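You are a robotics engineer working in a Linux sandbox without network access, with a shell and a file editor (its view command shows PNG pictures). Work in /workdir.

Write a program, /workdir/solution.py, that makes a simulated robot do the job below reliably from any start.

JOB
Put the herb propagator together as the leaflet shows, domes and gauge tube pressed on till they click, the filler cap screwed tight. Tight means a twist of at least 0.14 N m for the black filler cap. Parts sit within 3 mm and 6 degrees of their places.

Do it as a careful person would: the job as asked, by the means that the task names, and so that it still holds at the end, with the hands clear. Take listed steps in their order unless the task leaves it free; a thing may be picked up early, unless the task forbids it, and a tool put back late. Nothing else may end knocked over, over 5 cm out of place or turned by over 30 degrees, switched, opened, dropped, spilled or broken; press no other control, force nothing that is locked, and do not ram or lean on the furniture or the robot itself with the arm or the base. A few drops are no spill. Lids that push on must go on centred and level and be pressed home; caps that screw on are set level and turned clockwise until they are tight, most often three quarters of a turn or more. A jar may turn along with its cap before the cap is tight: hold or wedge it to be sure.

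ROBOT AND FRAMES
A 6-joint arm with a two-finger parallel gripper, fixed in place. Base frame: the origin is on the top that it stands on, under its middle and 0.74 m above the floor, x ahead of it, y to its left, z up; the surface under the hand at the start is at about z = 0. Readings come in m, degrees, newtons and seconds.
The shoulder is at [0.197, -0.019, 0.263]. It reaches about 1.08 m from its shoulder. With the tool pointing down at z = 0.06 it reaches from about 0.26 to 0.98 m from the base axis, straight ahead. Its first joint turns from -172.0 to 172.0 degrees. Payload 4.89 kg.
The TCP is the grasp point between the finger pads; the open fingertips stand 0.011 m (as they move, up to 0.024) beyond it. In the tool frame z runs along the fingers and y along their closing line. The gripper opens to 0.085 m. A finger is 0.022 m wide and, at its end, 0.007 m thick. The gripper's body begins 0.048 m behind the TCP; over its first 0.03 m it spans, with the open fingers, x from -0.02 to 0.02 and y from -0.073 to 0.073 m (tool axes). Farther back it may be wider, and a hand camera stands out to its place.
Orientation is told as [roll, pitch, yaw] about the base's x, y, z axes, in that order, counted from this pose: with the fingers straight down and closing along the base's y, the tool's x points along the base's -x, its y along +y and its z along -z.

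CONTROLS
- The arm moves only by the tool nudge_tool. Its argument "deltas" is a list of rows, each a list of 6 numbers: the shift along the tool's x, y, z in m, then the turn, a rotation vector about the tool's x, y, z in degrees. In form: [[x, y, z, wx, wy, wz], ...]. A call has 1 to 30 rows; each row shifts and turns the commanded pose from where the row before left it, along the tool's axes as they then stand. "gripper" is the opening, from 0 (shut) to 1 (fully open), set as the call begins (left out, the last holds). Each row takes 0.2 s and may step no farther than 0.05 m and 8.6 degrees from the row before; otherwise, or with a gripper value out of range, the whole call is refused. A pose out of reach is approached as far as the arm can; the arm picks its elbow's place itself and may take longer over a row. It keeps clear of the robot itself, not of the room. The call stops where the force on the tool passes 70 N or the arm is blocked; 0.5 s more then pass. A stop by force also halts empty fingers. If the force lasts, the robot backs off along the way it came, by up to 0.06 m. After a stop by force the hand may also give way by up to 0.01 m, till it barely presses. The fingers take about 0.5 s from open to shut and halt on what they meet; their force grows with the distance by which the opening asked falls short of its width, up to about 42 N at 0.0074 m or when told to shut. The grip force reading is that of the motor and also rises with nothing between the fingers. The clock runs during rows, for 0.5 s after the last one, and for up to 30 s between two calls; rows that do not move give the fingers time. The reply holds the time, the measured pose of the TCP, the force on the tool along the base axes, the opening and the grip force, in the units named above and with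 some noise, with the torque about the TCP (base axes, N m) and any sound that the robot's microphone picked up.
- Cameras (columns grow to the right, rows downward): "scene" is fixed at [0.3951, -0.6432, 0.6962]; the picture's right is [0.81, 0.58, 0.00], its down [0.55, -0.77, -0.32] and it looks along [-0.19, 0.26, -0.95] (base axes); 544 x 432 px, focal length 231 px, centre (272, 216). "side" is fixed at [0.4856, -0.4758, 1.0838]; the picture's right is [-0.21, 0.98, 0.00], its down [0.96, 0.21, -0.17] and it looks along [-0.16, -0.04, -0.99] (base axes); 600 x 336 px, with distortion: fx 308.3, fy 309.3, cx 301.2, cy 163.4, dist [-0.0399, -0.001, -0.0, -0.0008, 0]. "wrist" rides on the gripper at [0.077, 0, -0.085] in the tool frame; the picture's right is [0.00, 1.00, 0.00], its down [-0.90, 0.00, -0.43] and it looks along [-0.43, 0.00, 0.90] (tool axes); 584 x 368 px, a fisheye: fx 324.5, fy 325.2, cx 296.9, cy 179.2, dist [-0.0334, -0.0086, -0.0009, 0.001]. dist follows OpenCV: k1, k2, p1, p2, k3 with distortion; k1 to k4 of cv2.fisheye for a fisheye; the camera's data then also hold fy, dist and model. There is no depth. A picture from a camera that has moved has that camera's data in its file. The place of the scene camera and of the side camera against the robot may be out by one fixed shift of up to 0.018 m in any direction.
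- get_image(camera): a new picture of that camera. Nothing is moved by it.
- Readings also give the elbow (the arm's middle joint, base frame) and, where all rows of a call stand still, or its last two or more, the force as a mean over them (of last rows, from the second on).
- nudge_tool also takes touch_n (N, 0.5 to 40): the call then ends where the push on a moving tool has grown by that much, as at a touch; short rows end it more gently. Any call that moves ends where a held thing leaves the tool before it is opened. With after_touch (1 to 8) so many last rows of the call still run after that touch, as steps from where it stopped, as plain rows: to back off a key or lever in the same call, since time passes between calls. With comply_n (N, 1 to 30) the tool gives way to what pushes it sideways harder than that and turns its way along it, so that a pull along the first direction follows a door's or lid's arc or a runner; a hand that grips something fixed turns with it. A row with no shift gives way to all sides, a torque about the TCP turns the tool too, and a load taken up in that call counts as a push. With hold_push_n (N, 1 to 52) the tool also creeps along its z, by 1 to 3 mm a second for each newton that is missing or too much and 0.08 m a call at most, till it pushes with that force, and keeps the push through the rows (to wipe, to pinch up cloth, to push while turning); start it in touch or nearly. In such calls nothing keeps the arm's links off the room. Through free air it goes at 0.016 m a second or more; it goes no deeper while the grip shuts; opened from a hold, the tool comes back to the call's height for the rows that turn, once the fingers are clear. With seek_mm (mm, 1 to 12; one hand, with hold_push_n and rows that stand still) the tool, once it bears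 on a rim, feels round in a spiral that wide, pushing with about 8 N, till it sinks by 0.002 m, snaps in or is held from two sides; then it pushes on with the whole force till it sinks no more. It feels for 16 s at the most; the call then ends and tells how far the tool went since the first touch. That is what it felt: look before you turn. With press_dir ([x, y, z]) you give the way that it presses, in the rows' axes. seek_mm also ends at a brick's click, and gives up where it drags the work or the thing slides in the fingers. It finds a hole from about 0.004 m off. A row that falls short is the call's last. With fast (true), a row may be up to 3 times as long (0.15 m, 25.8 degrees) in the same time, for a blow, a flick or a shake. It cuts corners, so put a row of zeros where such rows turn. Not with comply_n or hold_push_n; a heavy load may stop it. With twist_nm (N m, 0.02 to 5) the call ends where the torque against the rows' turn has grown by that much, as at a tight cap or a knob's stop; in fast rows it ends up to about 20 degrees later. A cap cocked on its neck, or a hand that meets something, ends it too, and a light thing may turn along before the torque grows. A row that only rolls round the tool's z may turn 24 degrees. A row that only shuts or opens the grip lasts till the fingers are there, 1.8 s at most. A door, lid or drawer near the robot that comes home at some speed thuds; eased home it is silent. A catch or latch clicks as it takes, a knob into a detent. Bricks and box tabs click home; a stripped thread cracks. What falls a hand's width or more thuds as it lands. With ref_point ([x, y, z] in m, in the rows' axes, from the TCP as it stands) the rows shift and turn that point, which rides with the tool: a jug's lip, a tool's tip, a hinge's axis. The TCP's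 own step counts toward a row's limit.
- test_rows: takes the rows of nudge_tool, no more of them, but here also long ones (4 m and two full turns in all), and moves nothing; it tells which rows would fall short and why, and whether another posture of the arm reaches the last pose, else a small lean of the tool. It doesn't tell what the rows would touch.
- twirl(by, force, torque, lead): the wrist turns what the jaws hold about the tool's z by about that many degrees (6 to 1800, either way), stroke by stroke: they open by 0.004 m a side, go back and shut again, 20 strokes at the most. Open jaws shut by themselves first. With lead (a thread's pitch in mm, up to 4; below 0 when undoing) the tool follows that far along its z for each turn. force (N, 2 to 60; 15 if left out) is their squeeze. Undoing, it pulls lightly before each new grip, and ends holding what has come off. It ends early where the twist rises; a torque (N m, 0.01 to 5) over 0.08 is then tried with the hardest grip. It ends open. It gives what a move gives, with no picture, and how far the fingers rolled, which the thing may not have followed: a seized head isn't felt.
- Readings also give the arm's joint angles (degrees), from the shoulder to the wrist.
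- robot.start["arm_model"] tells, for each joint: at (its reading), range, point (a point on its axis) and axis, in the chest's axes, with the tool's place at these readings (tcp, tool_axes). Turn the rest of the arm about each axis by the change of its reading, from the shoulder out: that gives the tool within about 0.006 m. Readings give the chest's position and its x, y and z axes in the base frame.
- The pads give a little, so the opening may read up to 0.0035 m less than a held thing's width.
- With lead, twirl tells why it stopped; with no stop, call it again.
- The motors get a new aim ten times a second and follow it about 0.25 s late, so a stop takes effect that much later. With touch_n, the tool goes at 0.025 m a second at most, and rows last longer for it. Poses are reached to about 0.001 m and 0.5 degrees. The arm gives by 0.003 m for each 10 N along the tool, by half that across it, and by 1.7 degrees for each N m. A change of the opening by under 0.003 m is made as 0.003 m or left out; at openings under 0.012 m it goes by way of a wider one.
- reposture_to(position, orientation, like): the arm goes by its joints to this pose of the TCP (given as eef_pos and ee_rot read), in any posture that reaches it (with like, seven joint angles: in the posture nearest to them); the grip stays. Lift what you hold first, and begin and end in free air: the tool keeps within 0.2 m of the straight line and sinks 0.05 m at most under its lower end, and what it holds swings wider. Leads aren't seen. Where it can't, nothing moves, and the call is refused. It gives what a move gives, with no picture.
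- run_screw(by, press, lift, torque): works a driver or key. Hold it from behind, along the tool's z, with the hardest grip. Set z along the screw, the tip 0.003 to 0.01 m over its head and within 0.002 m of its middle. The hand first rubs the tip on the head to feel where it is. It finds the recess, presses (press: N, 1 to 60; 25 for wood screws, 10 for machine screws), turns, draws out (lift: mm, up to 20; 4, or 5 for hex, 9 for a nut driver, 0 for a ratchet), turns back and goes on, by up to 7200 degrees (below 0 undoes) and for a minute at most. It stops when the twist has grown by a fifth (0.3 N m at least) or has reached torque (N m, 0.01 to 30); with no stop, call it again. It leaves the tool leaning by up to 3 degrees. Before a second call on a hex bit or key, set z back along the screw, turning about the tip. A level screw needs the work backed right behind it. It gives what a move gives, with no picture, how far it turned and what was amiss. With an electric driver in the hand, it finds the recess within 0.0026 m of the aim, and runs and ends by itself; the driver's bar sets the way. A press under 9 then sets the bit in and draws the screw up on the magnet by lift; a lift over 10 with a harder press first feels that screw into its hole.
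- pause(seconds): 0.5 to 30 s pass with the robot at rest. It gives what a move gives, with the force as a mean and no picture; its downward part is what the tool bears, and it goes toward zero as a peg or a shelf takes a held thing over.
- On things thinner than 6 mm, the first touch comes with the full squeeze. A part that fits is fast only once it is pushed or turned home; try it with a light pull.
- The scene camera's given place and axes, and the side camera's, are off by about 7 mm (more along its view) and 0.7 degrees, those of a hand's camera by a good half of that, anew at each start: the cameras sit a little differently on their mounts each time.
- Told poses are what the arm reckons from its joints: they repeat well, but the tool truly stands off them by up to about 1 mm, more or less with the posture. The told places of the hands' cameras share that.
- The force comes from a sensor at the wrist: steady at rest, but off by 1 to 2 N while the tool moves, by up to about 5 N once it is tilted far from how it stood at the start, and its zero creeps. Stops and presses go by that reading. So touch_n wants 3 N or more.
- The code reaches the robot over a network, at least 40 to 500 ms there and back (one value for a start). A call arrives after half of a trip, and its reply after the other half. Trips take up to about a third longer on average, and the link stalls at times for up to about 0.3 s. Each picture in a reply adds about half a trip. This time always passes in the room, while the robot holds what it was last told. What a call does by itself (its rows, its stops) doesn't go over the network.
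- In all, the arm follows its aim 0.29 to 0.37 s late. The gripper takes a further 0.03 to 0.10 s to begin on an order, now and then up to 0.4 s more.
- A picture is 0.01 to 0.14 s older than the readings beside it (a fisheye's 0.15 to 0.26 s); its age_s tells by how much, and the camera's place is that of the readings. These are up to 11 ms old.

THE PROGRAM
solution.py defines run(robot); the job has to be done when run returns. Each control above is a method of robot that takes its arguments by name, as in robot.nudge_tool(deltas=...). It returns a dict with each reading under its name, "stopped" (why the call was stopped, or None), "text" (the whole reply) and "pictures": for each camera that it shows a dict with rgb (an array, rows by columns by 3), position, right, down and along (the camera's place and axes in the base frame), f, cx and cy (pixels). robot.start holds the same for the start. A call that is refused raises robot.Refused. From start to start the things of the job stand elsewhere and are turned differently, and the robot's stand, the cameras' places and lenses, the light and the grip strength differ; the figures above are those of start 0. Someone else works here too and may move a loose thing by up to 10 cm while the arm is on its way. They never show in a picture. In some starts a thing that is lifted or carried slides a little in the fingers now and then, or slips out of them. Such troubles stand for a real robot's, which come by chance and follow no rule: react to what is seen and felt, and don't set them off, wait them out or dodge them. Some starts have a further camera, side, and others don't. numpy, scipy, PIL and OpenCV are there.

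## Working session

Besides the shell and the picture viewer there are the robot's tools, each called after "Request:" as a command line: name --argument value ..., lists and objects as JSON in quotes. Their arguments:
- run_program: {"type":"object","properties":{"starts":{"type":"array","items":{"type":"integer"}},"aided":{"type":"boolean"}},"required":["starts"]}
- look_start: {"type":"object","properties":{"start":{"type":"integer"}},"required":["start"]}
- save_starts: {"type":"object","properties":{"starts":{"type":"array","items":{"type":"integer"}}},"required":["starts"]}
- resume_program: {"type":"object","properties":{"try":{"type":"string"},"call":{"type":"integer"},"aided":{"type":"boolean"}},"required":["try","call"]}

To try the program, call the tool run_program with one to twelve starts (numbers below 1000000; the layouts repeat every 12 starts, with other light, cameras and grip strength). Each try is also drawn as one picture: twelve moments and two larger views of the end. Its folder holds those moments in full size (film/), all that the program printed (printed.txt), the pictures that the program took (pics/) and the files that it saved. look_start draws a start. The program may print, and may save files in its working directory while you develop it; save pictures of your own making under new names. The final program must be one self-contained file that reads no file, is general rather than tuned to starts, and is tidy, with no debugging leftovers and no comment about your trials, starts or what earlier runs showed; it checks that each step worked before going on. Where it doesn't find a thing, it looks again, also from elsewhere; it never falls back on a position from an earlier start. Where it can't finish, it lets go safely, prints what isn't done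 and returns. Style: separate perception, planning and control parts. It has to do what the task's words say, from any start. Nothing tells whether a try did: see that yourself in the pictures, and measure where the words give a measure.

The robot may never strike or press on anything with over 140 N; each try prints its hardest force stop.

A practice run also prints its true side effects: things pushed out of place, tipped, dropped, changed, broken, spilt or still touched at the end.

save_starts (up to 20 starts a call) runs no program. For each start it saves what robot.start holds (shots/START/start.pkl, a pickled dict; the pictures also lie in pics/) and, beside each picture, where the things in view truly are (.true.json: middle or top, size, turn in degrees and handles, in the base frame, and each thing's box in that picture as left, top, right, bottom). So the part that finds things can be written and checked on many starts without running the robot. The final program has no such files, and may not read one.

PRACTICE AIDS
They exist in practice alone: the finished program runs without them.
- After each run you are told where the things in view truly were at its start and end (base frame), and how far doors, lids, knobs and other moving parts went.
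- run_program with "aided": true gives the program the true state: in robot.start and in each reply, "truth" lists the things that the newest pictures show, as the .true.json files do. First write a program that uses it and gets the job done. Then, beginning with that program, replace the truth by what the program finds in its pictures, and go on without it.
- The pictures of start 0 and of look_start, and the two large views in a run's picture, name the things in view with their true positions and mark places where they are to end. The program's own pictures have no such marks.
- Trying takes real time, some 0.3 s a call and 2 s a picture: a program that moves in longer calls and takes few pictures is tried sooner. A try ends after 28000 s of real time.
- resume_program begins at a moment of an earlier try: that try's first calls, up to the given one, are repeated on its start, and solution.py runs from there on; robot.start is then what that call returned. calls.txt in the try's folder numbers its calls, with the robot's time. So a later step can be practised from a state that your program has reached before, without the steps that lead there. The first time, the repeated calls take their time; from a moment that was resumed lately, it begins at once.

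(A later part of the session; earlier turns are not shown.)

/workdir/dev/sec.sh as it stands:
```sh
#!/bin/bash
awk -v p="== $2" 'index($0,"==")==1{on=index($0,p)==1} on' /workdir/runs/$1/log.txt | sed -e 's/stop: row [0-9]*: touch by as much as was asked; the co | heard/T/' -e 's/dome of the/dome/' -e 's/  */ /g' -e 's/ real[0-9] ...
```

Request:
run_program --starts '[0,1,2,3,5,6,7,9]' --aided true

```text
start 0: the program ran to its end; ended at 1611 s after 815 calls; force stops 0; side effects: none; picture: runs/039_start0/film.png
truly, at the start (base frame, m): green herb trough middle [0.265, -0.516, 0.035], turned 87.0 degrees; felt wick bar middle [0.228, -0.814, 0.009], turned 167.0 degrees; red float middle [0.124, -0.383, 0.034], turned 24.0 degrees; cream pot deck middle [0.117, -0.559, 0.01], turned 90.0 degrees; orange basil pot middle [0.008, -0.771, 0.033], turned 15.0 degrees; yellow thyme pot middle [0.285, -0.979, 0.033], turned 28.0 degrees; blue mint pot middle [0.462, -0.504, 0.033], turned -136.0 degrees; clear dome middle [0.195, -0.145, 0.031], turned 65.0 degrees; clear dome middle [0.455, -0.356, 0.031], turned -132.0 degrees; clear dome middle [0.262, -0.253, 0.031], turned -21.0 degrees; clear gauge tube middle [0.156, -0.321, 0.013], turned 154.0 degrees; black filler cap middle [0.32, -0.159, 0.008], turned 34.0 degrees; herb propagator leaflet middle [-0.065, -0.505, 0.133], turned 92.0 degrees
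truly, at the end (base frame, m): green herb trough middle [0.265, -0.515, 0.035], turned 87.0 degrees; felt wick bar middle [0.265, -0.516, 0.015], turned -92.0 degrees; red float middle [0.473, -0.224, 0.015], turned -163.0 degrees; cream pot deck middle [0.266, -0.486, 0.056], turned 87.0 degrees; orange basil pot middle [0.261, -0.585, 0.058], turned -16.0 degrees; yellow thyme pot middle [0.264, -0.514, 0.058], turned -75.0 degrees; blue mint pot middle [0.267, -0.443, 0.058], turned -135.0 degrees; clear dome middle [0.267, -0.443, 0.103], turned 75.0 degrees; clear dome middle [0.261, -0.585, 0.103], turned -146.0 degrees; clear dome middle [0.441, -0.262, 0.026], turned 64.0 degrees; clear gauge tube middle [0.271, -0.38, 0.076], turned -37.0 degrees; black filler cap middle [0.258, -0.655, 0.065], turned 124.0 degrees; herb propagator leaflet middle [-0.065, -0.505, 0.133], turned 92.0 degrees
wick bar: the arm stopped on its way (stopped in row 10: the held thing left the tool; the commanded pose is now the measured one)
float: dropped
float: the hand met something
float: the hand met something
float: the arm stopped on its way (stopped in row 5: the held thing left the tool; the commanded pose is now the measured one)
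float: the fingers did not close on it
pot deck: dropped
gauge tube: dropped
filler cap: dropped
orange pot: dropped
yellow pot: dropped
blue pot: dropped
dome of the orange pot: dropped
dome of the yellow pot: dropped
dome of the yellow pot: it is not to be seen
dome of the yellow pot: lost
dome of the yellow pot: lost
dome of the yellow pot: lost
dome of the blue pot: dropped
dome of the blue pot: it met something above its seat
The propagator is put together.

start 1: the program ran to its end; ended at 400 s after 245 calls; force stops 0; side effects: none; picture: runs/039_start1/film.png
truly, at the start (base frame, m): green herb trough middle [0.569, -0.219, 0.035], turned 179.0 degrees; felt wick bar middle [0.874, -0.411, 0.009], turned -84.0 degrees; red float middle [0.247, -0.036, 0.034], turned 143.0 degrees; cream pot deck middle [0.594, -0.361, 0.01], turned -9.0 degrees; orange basil pot middle [0.736, 0.019, 0.033], turned 166.0 degrees; yellow thyme pot middle [0.583, -0.036, 0.033], turned 55.0 degrees; blue mint pot middle [0.808, -0.243, 0.033], turned -23.0 degrees; clear dome middle [0.303, -0.215, 0.031], turned 91.0 degrees; clear dome middle [0.204, -0.202, 0.031], turned -34.0 degrees; clear dome middle [0.176, -0.371, 0.031], turned 80.0 degrees; clear gauge tube middle [0.342, -0.333, 0.013], turned -75.0 degrees; black filler cap middle [0.328, -0.137, 0.008], turned -74.0 degrees
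truly, at the end (base frame, m): green herb trough middle [0.569, -0.219, 0.035], turned 179.0 degrees; felt wick bar middle [0.569, -0.219, 0.015], turned -1.0 degrees; red float middle [0.234, -0.189, 0.01], turned 22.0 degrees; cream pot deck middle [0.581, -0.329, 0.048], turned -54.0 degrees; orange basil pot middle [0.736, 0.019, 0.033], turned 166.0 degrees; yellow thyme pot middle [0.583, -0.036, 0.033], turned 55.0 degrees; blue mint pot middle [0.808, -0.243, 0.033], turned -23.0 degrees; clear dome middle [0.303, -0.215, 0.031], turned 91.0 degrees; clear dome middle [0.203, -0.202, 0.031], turned -34.0 degrees; clear dome middle [0.176, -0.371, 0.031], turned 80.0 degrees; clear gauge tube middle [0.342, -0.333, 0.013], turned -75.0 degrees; black filler cap middle [0.328, -0.137, 0.008], turned -74.0 degrees; herb propagator leaflet middle [0.52, -0.563, 0.133], turned -180.0 degrees
wick bar: dropped
float: dropped
float: it is no longer where it was
float: it is no longer where it was
float: it is no longer where it was
float: it is no longer where it was
pot deck: dropped
pot deck: it is not to be seen
pot deck: lost
pot deck: lost
pot deck: lost
Stopped: the pot deck could not be fitted. Not done: pot deck, gauge tube, filler cap, orange pot, yellow pot, blue pot, dome of the orange pot, dome of the yellow pot, dome of the blue pot.

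start 2: the program ran to its end; ended at 313 s after 213 calls; force stops 0; side effects: none; picture: runs/039_start2/film.png
truly, at the start (base frame, m): green herb trough middle [0.145, 0.555, 0.035], turned 88.0 degrees; felt wick bar middle [-0.041, 0.275, 0.009], turned 102.0 degrees; red float middle [0.093, 0.773, 0.034], turned 158.0 degrees; cream pot deck middle [0.006, 0.531, 0.01], turned 80.0 degrees; orange basil pot middle [0.183, 0.298, 0.033], turned 104.0 degrees; yellow thyme pot middle [0.247, 0.161, 0.033], turned -100.0 degrees; blue mint pot middle [0.314, 0.408, 0.033], turned 93.0 degrees; clear dome middle [0.012, 0.804, 0.031], turned 168.0 degrees; clear dome middle [0.248, 0.696, 0.031], turned 177.0 degrees; clear dome middle [0.3, 0.601, 0.031], turned 100.0 degrees; clear gauge tube middle [0.092, 0.945, 0.013], turned -1.0 degrees; black filler cap middle [0.277, 0.777, 0.008], turned -114.0 degrees
truly, at the end (base frame, m): green herb trough middle [0.145, 0.555, 0.035], turned 88.0 degrees; felt wick bar middle [0.074, 0.496, 0.017], turned 84.0 degrees; red float middle [0.148, 0.69, 0.04], turned 139.0 degrees; cream pot deck middle [0.028, 0.556, 0.025], turned 82.0 degrees; orange basil pot middle [0.183, 0.298, 0.033], turned 104.0 degrees; yellow thyme pot middle [0.247, 0.161, 0.033], turned -100.0 degrees; blue mint pot middle [0.314, 0.408, 0.033], turned 93.0 degrees; clear dome middle [0.012, 0.804, 0.031], turned 168.0 degrees; clear dome middle [0.248, 0.696, 0.031], turned 177.0 degrees; clear dome middle [0.3, 0.601, 0.031], turned 100.0 degrees; clear gauge tube middle [0.092, 0.945, 0.013], turned -1.0 degrees; black filler cap middle [0.277, 0.777, 0.008], turned -114.0 degrees
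wick bar: dropped
wick bar: it is no longer where it was
wick bar: it cannot be gripped where it lies
wick bar: it cannot be gripped where it lies
wick bar: it cannot be gripped where it lies
float: dropped
pot deck: dropped
pot deck: it is not to be seen
pot deck: lost
pot deck: lost
pot deck: lost
Stopped: the pot deck could not be fitted. Not done: pot deck, gauge tube, filler cap, orange pot, yellow pot, blue pot, dome of the orange pot, dome of the yellow pot, dome of the blue pot.

start 3: the program ran to its end; ended at 306 s after 189 calls; force stops 0; side effects: none; picture: runs/039_start3/film.png
truly, at the start (base frame, m): green herb trough middle [0.395, -0.462, 0.035], turned 172.0 degrees; felt wick bar middle [0.276, -0.853, 0.009], turned -163.0 degrees; red float middle [0.342, -0.167, 0.034], turned -95.0 degrees; cream pot deck middle [0.133, -0.387, 0.01], turned -83.0 degrees; orange basil pot middle [0.154, -0.707, 0.033], turned -4.0 degrees; yellow thyme pot middle [0.376, -0.715, 0.033], turned -101.0 degrees; blue mint pot middle [0.311, -0.604, 0.033], turned 123.0 degrees; clear dome middle [0.3, -0.073, 0.031], turned 144.0 degrees; clear dome middle [0.482, -0.321, 0.031], turned -126.0 degrees; clear dome middle [0.382, -0.306, 0.031], turned 120.0 degrees; clear gauge tube middle [0.283, -0.183, 0.013], turned -6.0 degrees; black filler cap middle [0.244, -0.323, 0.008], turned 35.0 degrees; herb propagator leaflet middle [-0.064, -0.47, 0.133], turned 90.0 degrees
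truly, at the end (base frame, m): green herb trough middle [0.395, -0.462, 0.035], turned 172.0 degrees; felt wick bar middle [0.395, -0.462, 0.015], turned -8.0 degrees; red float middle [0.262, -0.443, 0.04], turned -140.0 degrees; cream pot deck middle [0.317, -0.451, 0.066], turned -167.0 degrees; orange basil pot middle [0.154, -0.707, 0.033], turned -4.0 degrees; yellow thyme pot middle [0.376, -0.715, 0.033], turned -101.0 degrees; blue mint pot middle [0.311, -0.604, 0.033], turned 123.0 degrees; clear dome middle [0.3, -0.073, 0.031], turned 144.0 degrees; clear dome middle [0.482, -0.321, 0.031], turned -126.0 degrees; clear dome middle [0.382, -0.306, 0.031], turned 120.0 degrees; clear gauge tube middle [0.283, -0.183, 0.013], turned -6.0 degrees; black filler cap middle [0.244, -0.323, 0.008], turned 34.0 degrees
wick bar: the arm stopped on its way (stopped in row 6: the held thing left the tool; the commanded pose is now the measured one)
float: dropped
pot deck: dropped
pot deck: it is not to be seen
pot deck: lost
pot deck: lost
pot deck: lost
Stopped: the pot deck could not be fitted. Not done: pot deck, gauge tube, filler cap, orange pot, yellow pot, blue pot, dome of the orange pot, dome of the yellow pot, dome of the blue pot.

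start 5: the program ran to its end; ended at 395 s after 277 calls; force stops 0; side effects: none; picture: runs/039_start5/film.png
truly, at the start (base frame, m): green herb trough middle [0.4, -0.625, 0.035], turned 148.0 degrees; felt wick bar middle [0.058, -0.869, 0.009], turned 38.0 degrees; red float middle [0.348, -0.427, 0.034], turned -82.0 degrees; cream pot deck middle [0.127, -0.522, 0.01], turned -103.0 degrees; orange basil pot middle [0.347, -0.818, 0.033], turned -28.0 degrees; yellow thyme pot middle [0.459, -0.928, 0.033], turned 46.0 degrees; blue mint pot middle [0.247, -0.879, 0.033], turned -38.0 degrees; clear dome middle [0.146, -0.289, 0.031], turned -43.0 degrees; clear dome middle [0.446, -0.415, 0.031], turned -172.0 degrees; clear dome middle [0.429, -0.326, 0.031], turned 107.0 degrees; clear gauge tube middle [0.49, -0.135, 0.013], turned 23.0 degrees; black filler cap middle [0.237, -0.404, 0.008], turned -18.0 degrees
truly, at the end (base frame, m): green herb trough middle [0.4, -0.625, 0.035], turned 148.0 degrees; felt wick bar middle [0.4, -0.625, 0.015], turned 148.0 degrees; red float middle [0.278, -0.562, 0.035], turned -33.0 degrees; cream pot deck middle [0.319, -0.627, 0.066], turned 177.0 degrees; orange basil pot middle [0.347, -0.818, 0.033], turned -28.0 degrees; yellow thyme pot middle [0.459, -0.928, 0.033], turned 46.0 degrees; blue mint pot middle [0.247, -0.879, 0.033], turned -38.0 degrees; clear dome middle [0.146, -0.289, 0.031], turned -43.0 degrees; clear dome middle [0.446, -0.415, 0.031], turned -172.0 degrees; clear dome middle [0.429, -0.326, 0.031], turned 107.0 degrees; clear gauge tube middle [0.49, -0.135, 0.013], turned 23.0 degrees; black filler cap middle [0.237, -0.404, 0.008], turned -18.0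 degrees
wick bar: dropped
float: dropped
float: it is not to be seen
float: lost
float: lost
float: lost
pot deck: dropped
pot deck: it is not to be seen
pot deck: lost
pot deck: lost
pot deck: lost
Stopped: the pot deck could not be fitted. Not done: pot deck, gauge tube, filler cap, orange pot, yellow pot, blue pot, dome of the orange pot, dome of the yellow pot, dome of the blue pot.

start 6: the program ran to its end; ended at 1293 s after 717 calls; force stops 0; side effects: gr filler on the floor; picture: runs/039_start6/film.png
truly, at the start (base frame, m): green herb trough middle [0.548, -0.108, 0.035], turned -152.0 degrees; felt wick bar middle [0.778, -0.499, 0.009], turned 82.0 degrees; red float middle [0.3, -0.383, 0.034], turned -127.0 degrees; cream pot deck middle [0.572, -0.34, 0.01], turned -170.0 degrees; orange basil pot middle [0.921, -0.357, 0.033], turned 12.0 degrees; yellow thyme pot middle [0.778, -0.105, 0.033], turned 14.0 degrees; blue mint pot middle [0.897, -0.207, 0.033], turned 112.0 degrees; clear dome middle [0.284, -0.104, 0.031], turned 15.0 degrees; clear dome middle [0.24, -0.297, 0.031], turned -153.0 degrees; clear dome middle [0.142, -0.276, 0.031], turned -44.0 degrees; clear gauge tube middle [0.38, -0.301, 0.013], turned 74.0 degrees; black filler cap middle [0.201, -0.122, 0.008], turned -73.0 degrees; herb propagator leaflet middle [0.52, -0.564, 0.133], turned -180.0 degrees
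truly, at the end (base frame, m): green herb trough middle [0.548, -0.109, 0.035], turned -152.0 degrees; felt wick bar middle [0.549, -0.108, 0.015], turned -152.0 degrees; red float middle [0.427, -0.171, 0.04], turned -93.0 degrees; cream pot deck middle [0.521, -0.122, 0.056], turned -152.0 degrees; orange basil pot middle [0.611, -0.076, 0.058], turned 51.0 degrees; yellow thyme pot middle [0.546, -0.109, 0.058], turned 74.0 degrees; blue mint pot middle [0.482, -0.142, 0.058], turned 115.0 degrees; clear dome middle [0.611, -0.076, 0.103], turned 58.0 degrees; clear dome middle [0.278, -0.254, 0.027], turned -140.0 degrees; clear dome middle [0.482, -0.142, 0.103], turned 103.0 degrees; clear gauge tube middle [0.427, -0.171, 0.076], turned 88.0 degrees; black filler cap middle [1.327, -0.398, -0.722], turned 135.0 degrees
wick bar: dropped
float: dropped
pot deck: the arm stopped on its way (stopped in row 5: the held thing left the tool; the commanded pose is now the measured one)
gauge tube: dropped
filler cap: dropped
filler cap: it is not to be seen
filler cap: lost
filler cap: lost
filler cap: lost
orange pot: dropped
yellow pot: dropped
blue pot: dropped
dome of the orange pot: dropped
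dome of the yellow pot: dropped
dome of the yellow pot: there is no clear way to it
dome of the yellow pot: there is no clear way to it
dome of the yellow pot: there is no clear way to it
dome of the yellow pot: there is no clear way to it
dome of the blue pot: dropped
The propagator is put together.

start 7: the program ran to its end; ended at 951 s after 475 calls; force stops 0; side effects: none; picture: runs/039_start7/film.png
truly, at the start (base frame, m): green herb trough middle [0.259, -0.523, 0.035], turned 91.0 degrees; felt wick bar middle [0.053, -0.847, 0.009], turned -61.0 degrees; red float middle [0.2, -0.296, 0.034], turned -106.0 degrees; cream pot deck middle [0.14, -0.52, 0.01], turned 90.0 degrees; orange basil pot middle [0.368, -0.585, 0.033], turned 84.0 degrees; yellow thyme pot middle [0.168, -0.86, 0.033], turned 111.0 degrees; blue mint pot middle [0.418, -0.852, 0.033], turned -3.0 degrees; clear dome middle [0.293, -0.247, 0.031], turned -136.0 degrees; clear dome middle [0.185, -0.171, 0.031], turned 118.0 degrees; clear dome middle [0.437, -0.393, 0.031], turned -146.0 degrees; clear gauge tube middle [0.524, -0.408, 0.013], turned -104.0 degrees; black filler cap middle [0.109, -0.306, 0.008], turned 169.0 degrees; herb propagator leaflet middle [-0.048, -0.51, 0.133], turned 96.0 degrees
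truly, at the end (base frame, m): green herb trough middle [0.259, -0.523, 0.035], turned 91.0 degrees; felt wick bar middle [0.322, -0.486, 0.064], turned -73.0 degrees; red float middle [0.257, -0.39, 0.04], turned -64.0 degrees; cream pot deck middle [0.499, -0.282, 0.01], turned 1.0 degrees; orange basil pot middle [0.368, -0.585, 0.033], turned 84.0 degrees; yellow thyme pot middle [0.168, -0.86, 0.033], turned 111.0 degrees; blue mint pot middle [0.418, -0.852, 0.033], turned -3.0 degrees; clear dome middle [0.293, -0.247, 0.031], turned -136.0 degrees; clear dome middle [0.185, -0.171, 0.031], turned 118.0 degrees; clear dome middle [0.437, -0.393, 0.031], turned -146.0 degrees; clear gauge tube middle [0.524, -0.408, 0.013], turned -104.0 degrees; black filler cap middle [0.109, -0.306, 0.008], turned 169.0 degrees
wick bar: dropped
wick bar: it is not to be seen
wick bar: lost
wick bar: lost
wick bar: lost
float: dropped
pot deck: dropped
pot deck: it is no longer where it was
pot deck: it does not go into its seat
pot deck: it does not go into its seat
pot deck: it does not go into its seat
Stopped: the pot deck could not be fitted. Not done: pot deck, gauge tube, filler cap, orange pot, yellow pot, blue pot, dome of the orange pot, dome of the yellow pot, dome of the blue pot.

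start 9: the program crashed; ended at 1394 s after 761 calls; force stops 0; side effects: none; picture: runs/039_start9/film.png
truly, at the start (base frame, m): green herb trough middle [0.285, -0.52, 0.035], turned 90.0 degrees; felt wick bar middle [0.048, -0.813, 0.009], turned -167.0 degrees; red float middle [0.173, -0.3, 0.034], turned -130.0 degrees; cream pot deck middle [0.163, -0.594, 0.01], turned 91.0 degrees; orange basil pot middle [0.425, -0.513, 0.033], turned 91.0 degrees; yellow thyme pot middle [0.44, -0.632, 0.033], turned -140.0 degrees; blue mint pot middle [0.288, -0.762, 0.033], turned -110.0 degrees; clear dome middle [0.424, -0.278, 0.031], turned 111.0 degrees; clear dome middle [0.143, -0.386, 0.031], turned -14.0 degrees; clear dome middle [0.403, -0.382, 0.031], turned -104.0 degrees; clear gauge tube middle [0.257, -0.06, 0.013], turned 94.0 degrees; black filler cap middle [0.303, -0.227, 0.008], turned 175.0 degrees
truly, at the end (base frame, m): green herb trough middle [0.285, -0.52, 0.035], turned 90.0 degrees; felt wick bar middle [0.285, -0.52, 0.015], turned 90.0 degrees; red float middle [0.162, -0.352, 0.01], turned -90.0 degrees; cream pot deck middle [0.285, -0.492, 0.056], turned 90.0 degrees; orange basil pot middle [0.496, -0.436, 0.025], turned -50.0 degrees; yellow thyme pot middle [0.286, -0.521, 0.058], turned 178.0 degrees; blue mint pot middle [0.288, -0.586, 0.083], turned 149.0 degrees; clear dome middle [0.424, -0.276, 0.031], turned 110.0 degrees; clear dome middle [0.45, -0.507, 0.025], turned -54.0 degrees; clear dome middle [0.286, -0.521, 0.103], turned -60.0 degrees; clear gauge tube middle [0.285, -0.385, 0.076], turned 52.0 degrees; black filler cap middle [0.285, -0.66, 0.065], turned 127.0 degrees
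t was
pot deck: dropped
gauge tube: dropped
filler cap: dropped
orange pot: dropped
orange pot: it cannot be gripped where it lies
orange pot: it cannot be gripped where it lies
orange pot: it cannot be gripped where it lies
orange pot: it cannot be gripped where it lies
yellow pot: dropped
blue pot: dropped
blue pot: it is not to be seen
blue pot: lost
blue pot: lost
blue pot: lost
dome of the orange pot: dropped
dome of the orange pot: it does not click
dome of the orange pot: it does not click
dome of the orange pot: it met nothing to bear on
dome of the orange pot: it met nothing to bear on
dome of the yellow pot: dropped
Traceback (most recent call last):
  File "solution.py", line 1935, in run
    Job(robot).run()
    ~~~~~~~~~~~~~~^^
  File "solution.py", line 1926, in run
    self.install(left[0])
    ~~~~~~~~~~~~^^^^^^^^^
  File "solution.py", line 1952, in <lambda>
    old = getattr(owner, name); setattr(owner, name, lambda *a, **k: f(old, *a, **k))
                                                                     ~^^^^^^^^^^^^^^
  File "solution.py", line 2053, in _
    try: old(self, step)
         ~~~^^^^^^^^^^^^
  File "solution.py", line 1952, in <lambda>
    old = getattr(owner, name); setattr(owner, name, lambda *a, **k: f(old, *a, **k))
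                                                                     ~^^^^^^^^^^^^^^
  File "solution.py", line 2009, in _
    log('==', step.part.name, 'call', DBG['calls']); old(self, step)
                                                     ~~~^^^^^^^^^^^^
  File "solution.py", line 1905, in install
    self.fit(step)
    ~~~~~~~~^^^^^^
  File "solution.py", line 1866, in fit
    self.fetch(step)
    ~~~~~~~~~~^^^^^^
  File "solution.py", line 1708, in fetch
    self.take(step.part, self.seat(step))
                         ~~~~~~~~~^^^^^^
  File "solution.py", line 1499, in seat
    return self.site(step.part, step.goal, leaving=True, is_seat=True)
                                ^^^^^^^^^
  File "solution.py", line 1347, in goal
    return self.base.pose @ shift(*np.array(self.seat) * MM)
           ~~~~~~~~~~~~~~~^~~~~~~~~~~~~~~~~~~~~~~~~~~~~~~~~~
ValueError: matmul: Input operand 0 does not have enough dimensions (has 0, gufunc core with signature (n?,k),(k,m?)->(n?,m?) requires 1)
```

```bash
cd /workdir; for s in 1 9; do dev/sec.sh 039_start$s float | sed -n '/DROP/,$p' | cut -c1-150 | head -16; echo; done;  dev/sec.sh 039_start0 float | sed -n '/DROP/,$p' | grep -v "^ look" | cut -c1-150 | head -40
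```

```text
 DROP float tilt23 (293.5 -130.9 105.5 | h21.8 lean22.4) call 104
 stop: None | heard thud (316.6 -113.2 173.0 | h131.2 lean37.2) [0.6, -0.2, 0.8] w18.1
!!! LANDED float off96 z10 tilt 103
!!! float: dropped
 look 28 (310.4 -105.2 147.8 | h60.1 lean0.1) call 109 t176
 search float 0.62 (221.8 -157.5 14.8 | h-62.4 lean90.0) err[3.1 2.2 4.8] tilt103 0.4s
 look 29 (224.5 -207.9 108.3 | h60.3 lean20.3) call 112 t178
 search float 0.72 (223.4 -159.4 14.8 | h-69.9 lean90.0) err[0.8 -1.4 4.8] tilt103 0.4s
 fit gauge tube 1 0.56/0.93 >0.78 -0.9 -3.2 -0.4 err[-0.9 -2.4 -0.7] tilt90
 fit filler cap 1 0.90 >0.90 -0.5 -0.9 -0.0 err[0.1 -1.2 0.0] tilt0
 fit dome orange pot 1 0.63/0.85 >0.70 -1.5 -2.1 -0.0 err[-0.3 -1.2 0.0] tilt0
 fit dome yellow pot 1 0.71/0.85 >0.71 -0.3 -1.2 0.0 err[0.9 -0.1 0.0] tilt0
 grasp float 21 (245.2 -159.3 35.3 | h20.1 lean45.0) gap2.8
 look 30 (267.8 -150.9 60.6 | h20.4 lean44.8) call 116 t188
 fit float 1 0.21/0.18 >0.21 0.0 0.0 -0.0 err[0.8 -1.4 4.8] tilt103
!!! float: it is no longer where it was

 DROP float tilt1 (234.6 -356.4 89.9 | h-0.0 lean1.1) call 129
!!! LANDED float off73 z10 tilt 103
!!! float: dropped
 look 34 (155.5 -378.6 163.9 | h140.1 lean27.3) call 135 t238
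 search float 0.83 (194.3 -356.3 14.8 | h172.0 lean90.0) err[-0.3 0.3 4.8] tilt103 0.4s
 look 35 (152.0 -334.7 129.8 | h120.2 lean0.0) call 138 t242
 search float 0.78 (195.0 -358.0 14.8 | h166.5 lean90.0) err[0.9 1.7 4.8] tilt103 0.5s
 fit filler cap 1 0.90 >0.90 0.2 0.0 0.0 err[0.8 0.1 0.0] tilt0
 fit dome orange pot 1 0.85 >0.85 0.1 -0.0 0.0 err[0.5 0.6 0.0] tilt0
 grasp float 21 (187.8 -356.3 43.8 | h-103.5 lean0.0) gap3.3
 look 36 (187.9 -355.2 79.3 | h-103.7 lean0.2) call 142 t252
 fit float 1 0.20/0.24 >0.20 0.0 0.0 -0.0 err[0.9 1.7 4.8] tilt103
!!! float: it is no longer where it was
 look 37 (147.2 -358.5 129.6 | h-149.8 lean0.3) call 146 t260
 search float 0.83 (194.5 -356.3 14.8 | h174.3 lean90.0) err[-0.4 -1.0 4.8] tilt103 1.1s
 fit filler cap 1 0.90 >0.90 -0.0 0.1 0.0 err[0.8 0.3 0.0] tilt0

 DROP float tilt33 (192.3 -395.7 91.7 | h4.4 lean33.4) call 112
 stop: None | heard thud (229.0 -381.1 151.9 | h85.8 lean33.4) [-1.8, 1.9, 0.0] w18.0
!!! LANDED float off99 z15 tilt 90
!!! float: dropped
 search float 0.87 (142.4 -381.4 14.8 | h-165.9 lean90.0) err[0.4 0.6 -0.2] tilt90 0.3s
 search float 0.90 (142.5 -382.1 14.8 | h-166.0 lean90.0) err[0.5 -0.1 -0.2] tilt90 0.4s
 fit pot deck 1 0.93 >0.93 -0.2 -0.3 -0.2 err[-0.2 -0.4 -0.5] tilt0
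 fit gauge tube 1 0.95 >0.95 -0.1 -0.1 0.0 err[1.2 -0.8 -0.7] tilt90
 grasp float 19 (119.2 -387.9 33.2 | h14.0 lean0.0) gap8.8
 fit float 1 0.83 >0.83 -0.1 0.1 0.0 err[0.4 0.0 -0.2] tilt90
 stop: row 4: touch by as much as was asked; the com | heard None (119.1 -387.1 45.2 | h13.9 lean0.4) [-0.5, 0.5, 2.0] w24.8
!!! float: the hand met something
 search float 0.87 (142.7 -382.9 14.8 | h-165.7 lean90.0) err[0.7 -0.1 -0.2] tilt90 0.3s
 fit gauge tube 1 0.92 >0.92 -0.2 0.2 -0.0 err[1.0 -0.6 -0.7] tilt90
 grasp float 20 (119.5 -388.9 33.2 | h-165.7 lean0.0) gap8.8
 fit float 1 0.69/0.69 >0.69 0.1 -0.1 0.1 err[0.9 -0.2 -0.2] tilt90
 stop: row 4: touch by as much as was asked; the com | heard None (119.2 -389.3 46.3 | h-165.7 lean0.4) [0.2, 0.7, 0.9] w24.0
!!! float: the hand met something
 search float 0.88 (143.1 -383.6 14.8 | h-165.4 lean90.0) err[1.2 0.1 -0.2] tilt90 0.4s
 fit pot deck 1 0.91 >0.91 -0.2 -0.2 -0.1 err[-0.4 -0.6 -0.5] tilt0
 fit gauge tube 1 0.95 >0.95 0.1 -0.2 -0.0 err[1.0 -0.8 -0.7] tilt90
 grasp float 21 (135.9 -385.5 43.8 | h-75.4 lean0.0) gap19.3
 fit float 1 0.80/0.90 >0.80 -0.0 0.5 -0.0 err[1.1 0.6 -0.2] tilt90
 fit float 1 0.58/0.61 >0.58 -0.0 0.0 -0.1 err[1.1 0.6 -0.2] tilt90
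 fit float 1 0.78/0.83 >0.78 0.2 -0.2 0.1 err[0.8 0.5 -0.2] tilt91
 width 16.0
 stop: row 2: touch by as much as was asked; the com | heard None (355.0 -280.2 43.8 | h89.5 lean0.1) [0.1, 0.8, 1.0] w16.0
 bears at 0.1
 search float 0.93 (347.5 -280.3 14.9 | h89.2 lean90.0) err[-0.5 -0.6 -0.1] tilt90 0.8s
 fit gauge tube 1 0.81 >0.81 -1.0 1.0 0.1 err[0.0 0.1 -0.7] tilt90
 fit dome orange pot 1 0.84 >0.84 -1.3 0.2 -0.0 err[-0.3 -0.9 0.0] tilt0
 fit dome yellow pot 1 0.69/0.75 >0.69 -1.2 0.2 0.0 err[0.8 0.7 0.0] tilt0
 fit dome blue pot 1 0.83 >0.83 -0.7 0.1 0.0 err[1.7 -0.0 0.0] tilt0
 grasp float 8 (419.5 -281.1 25.9 | h179.4 lean45.0) gap1.2
 fit float 1 0.78/0.79 >0.78 0.4 0.0 0.1 err[-0.1 -0.6 -0.1] tilt90
 fit float 1 0.76/0.76 >0.76 -0.1 0.0 0.1 err[-0.2 -0.6 -0.1] tilt90
 fit float 1 0.69/0.69 >0.69 0.2 -0.4 0.0 err[-0.1 0.2 0.0] tilt90
 width 6.0
 stop: row 5: the held thing left the tool; the comm | heard None (456.7 -310.9 118.8 | h179.6 lean45.0) [-1.4, 4.5, 0.3] w0.0
!!! float: the arm stopped on its way (stopped in row 5: the held thing left the tool; the commanded pose is now the measured one)
```

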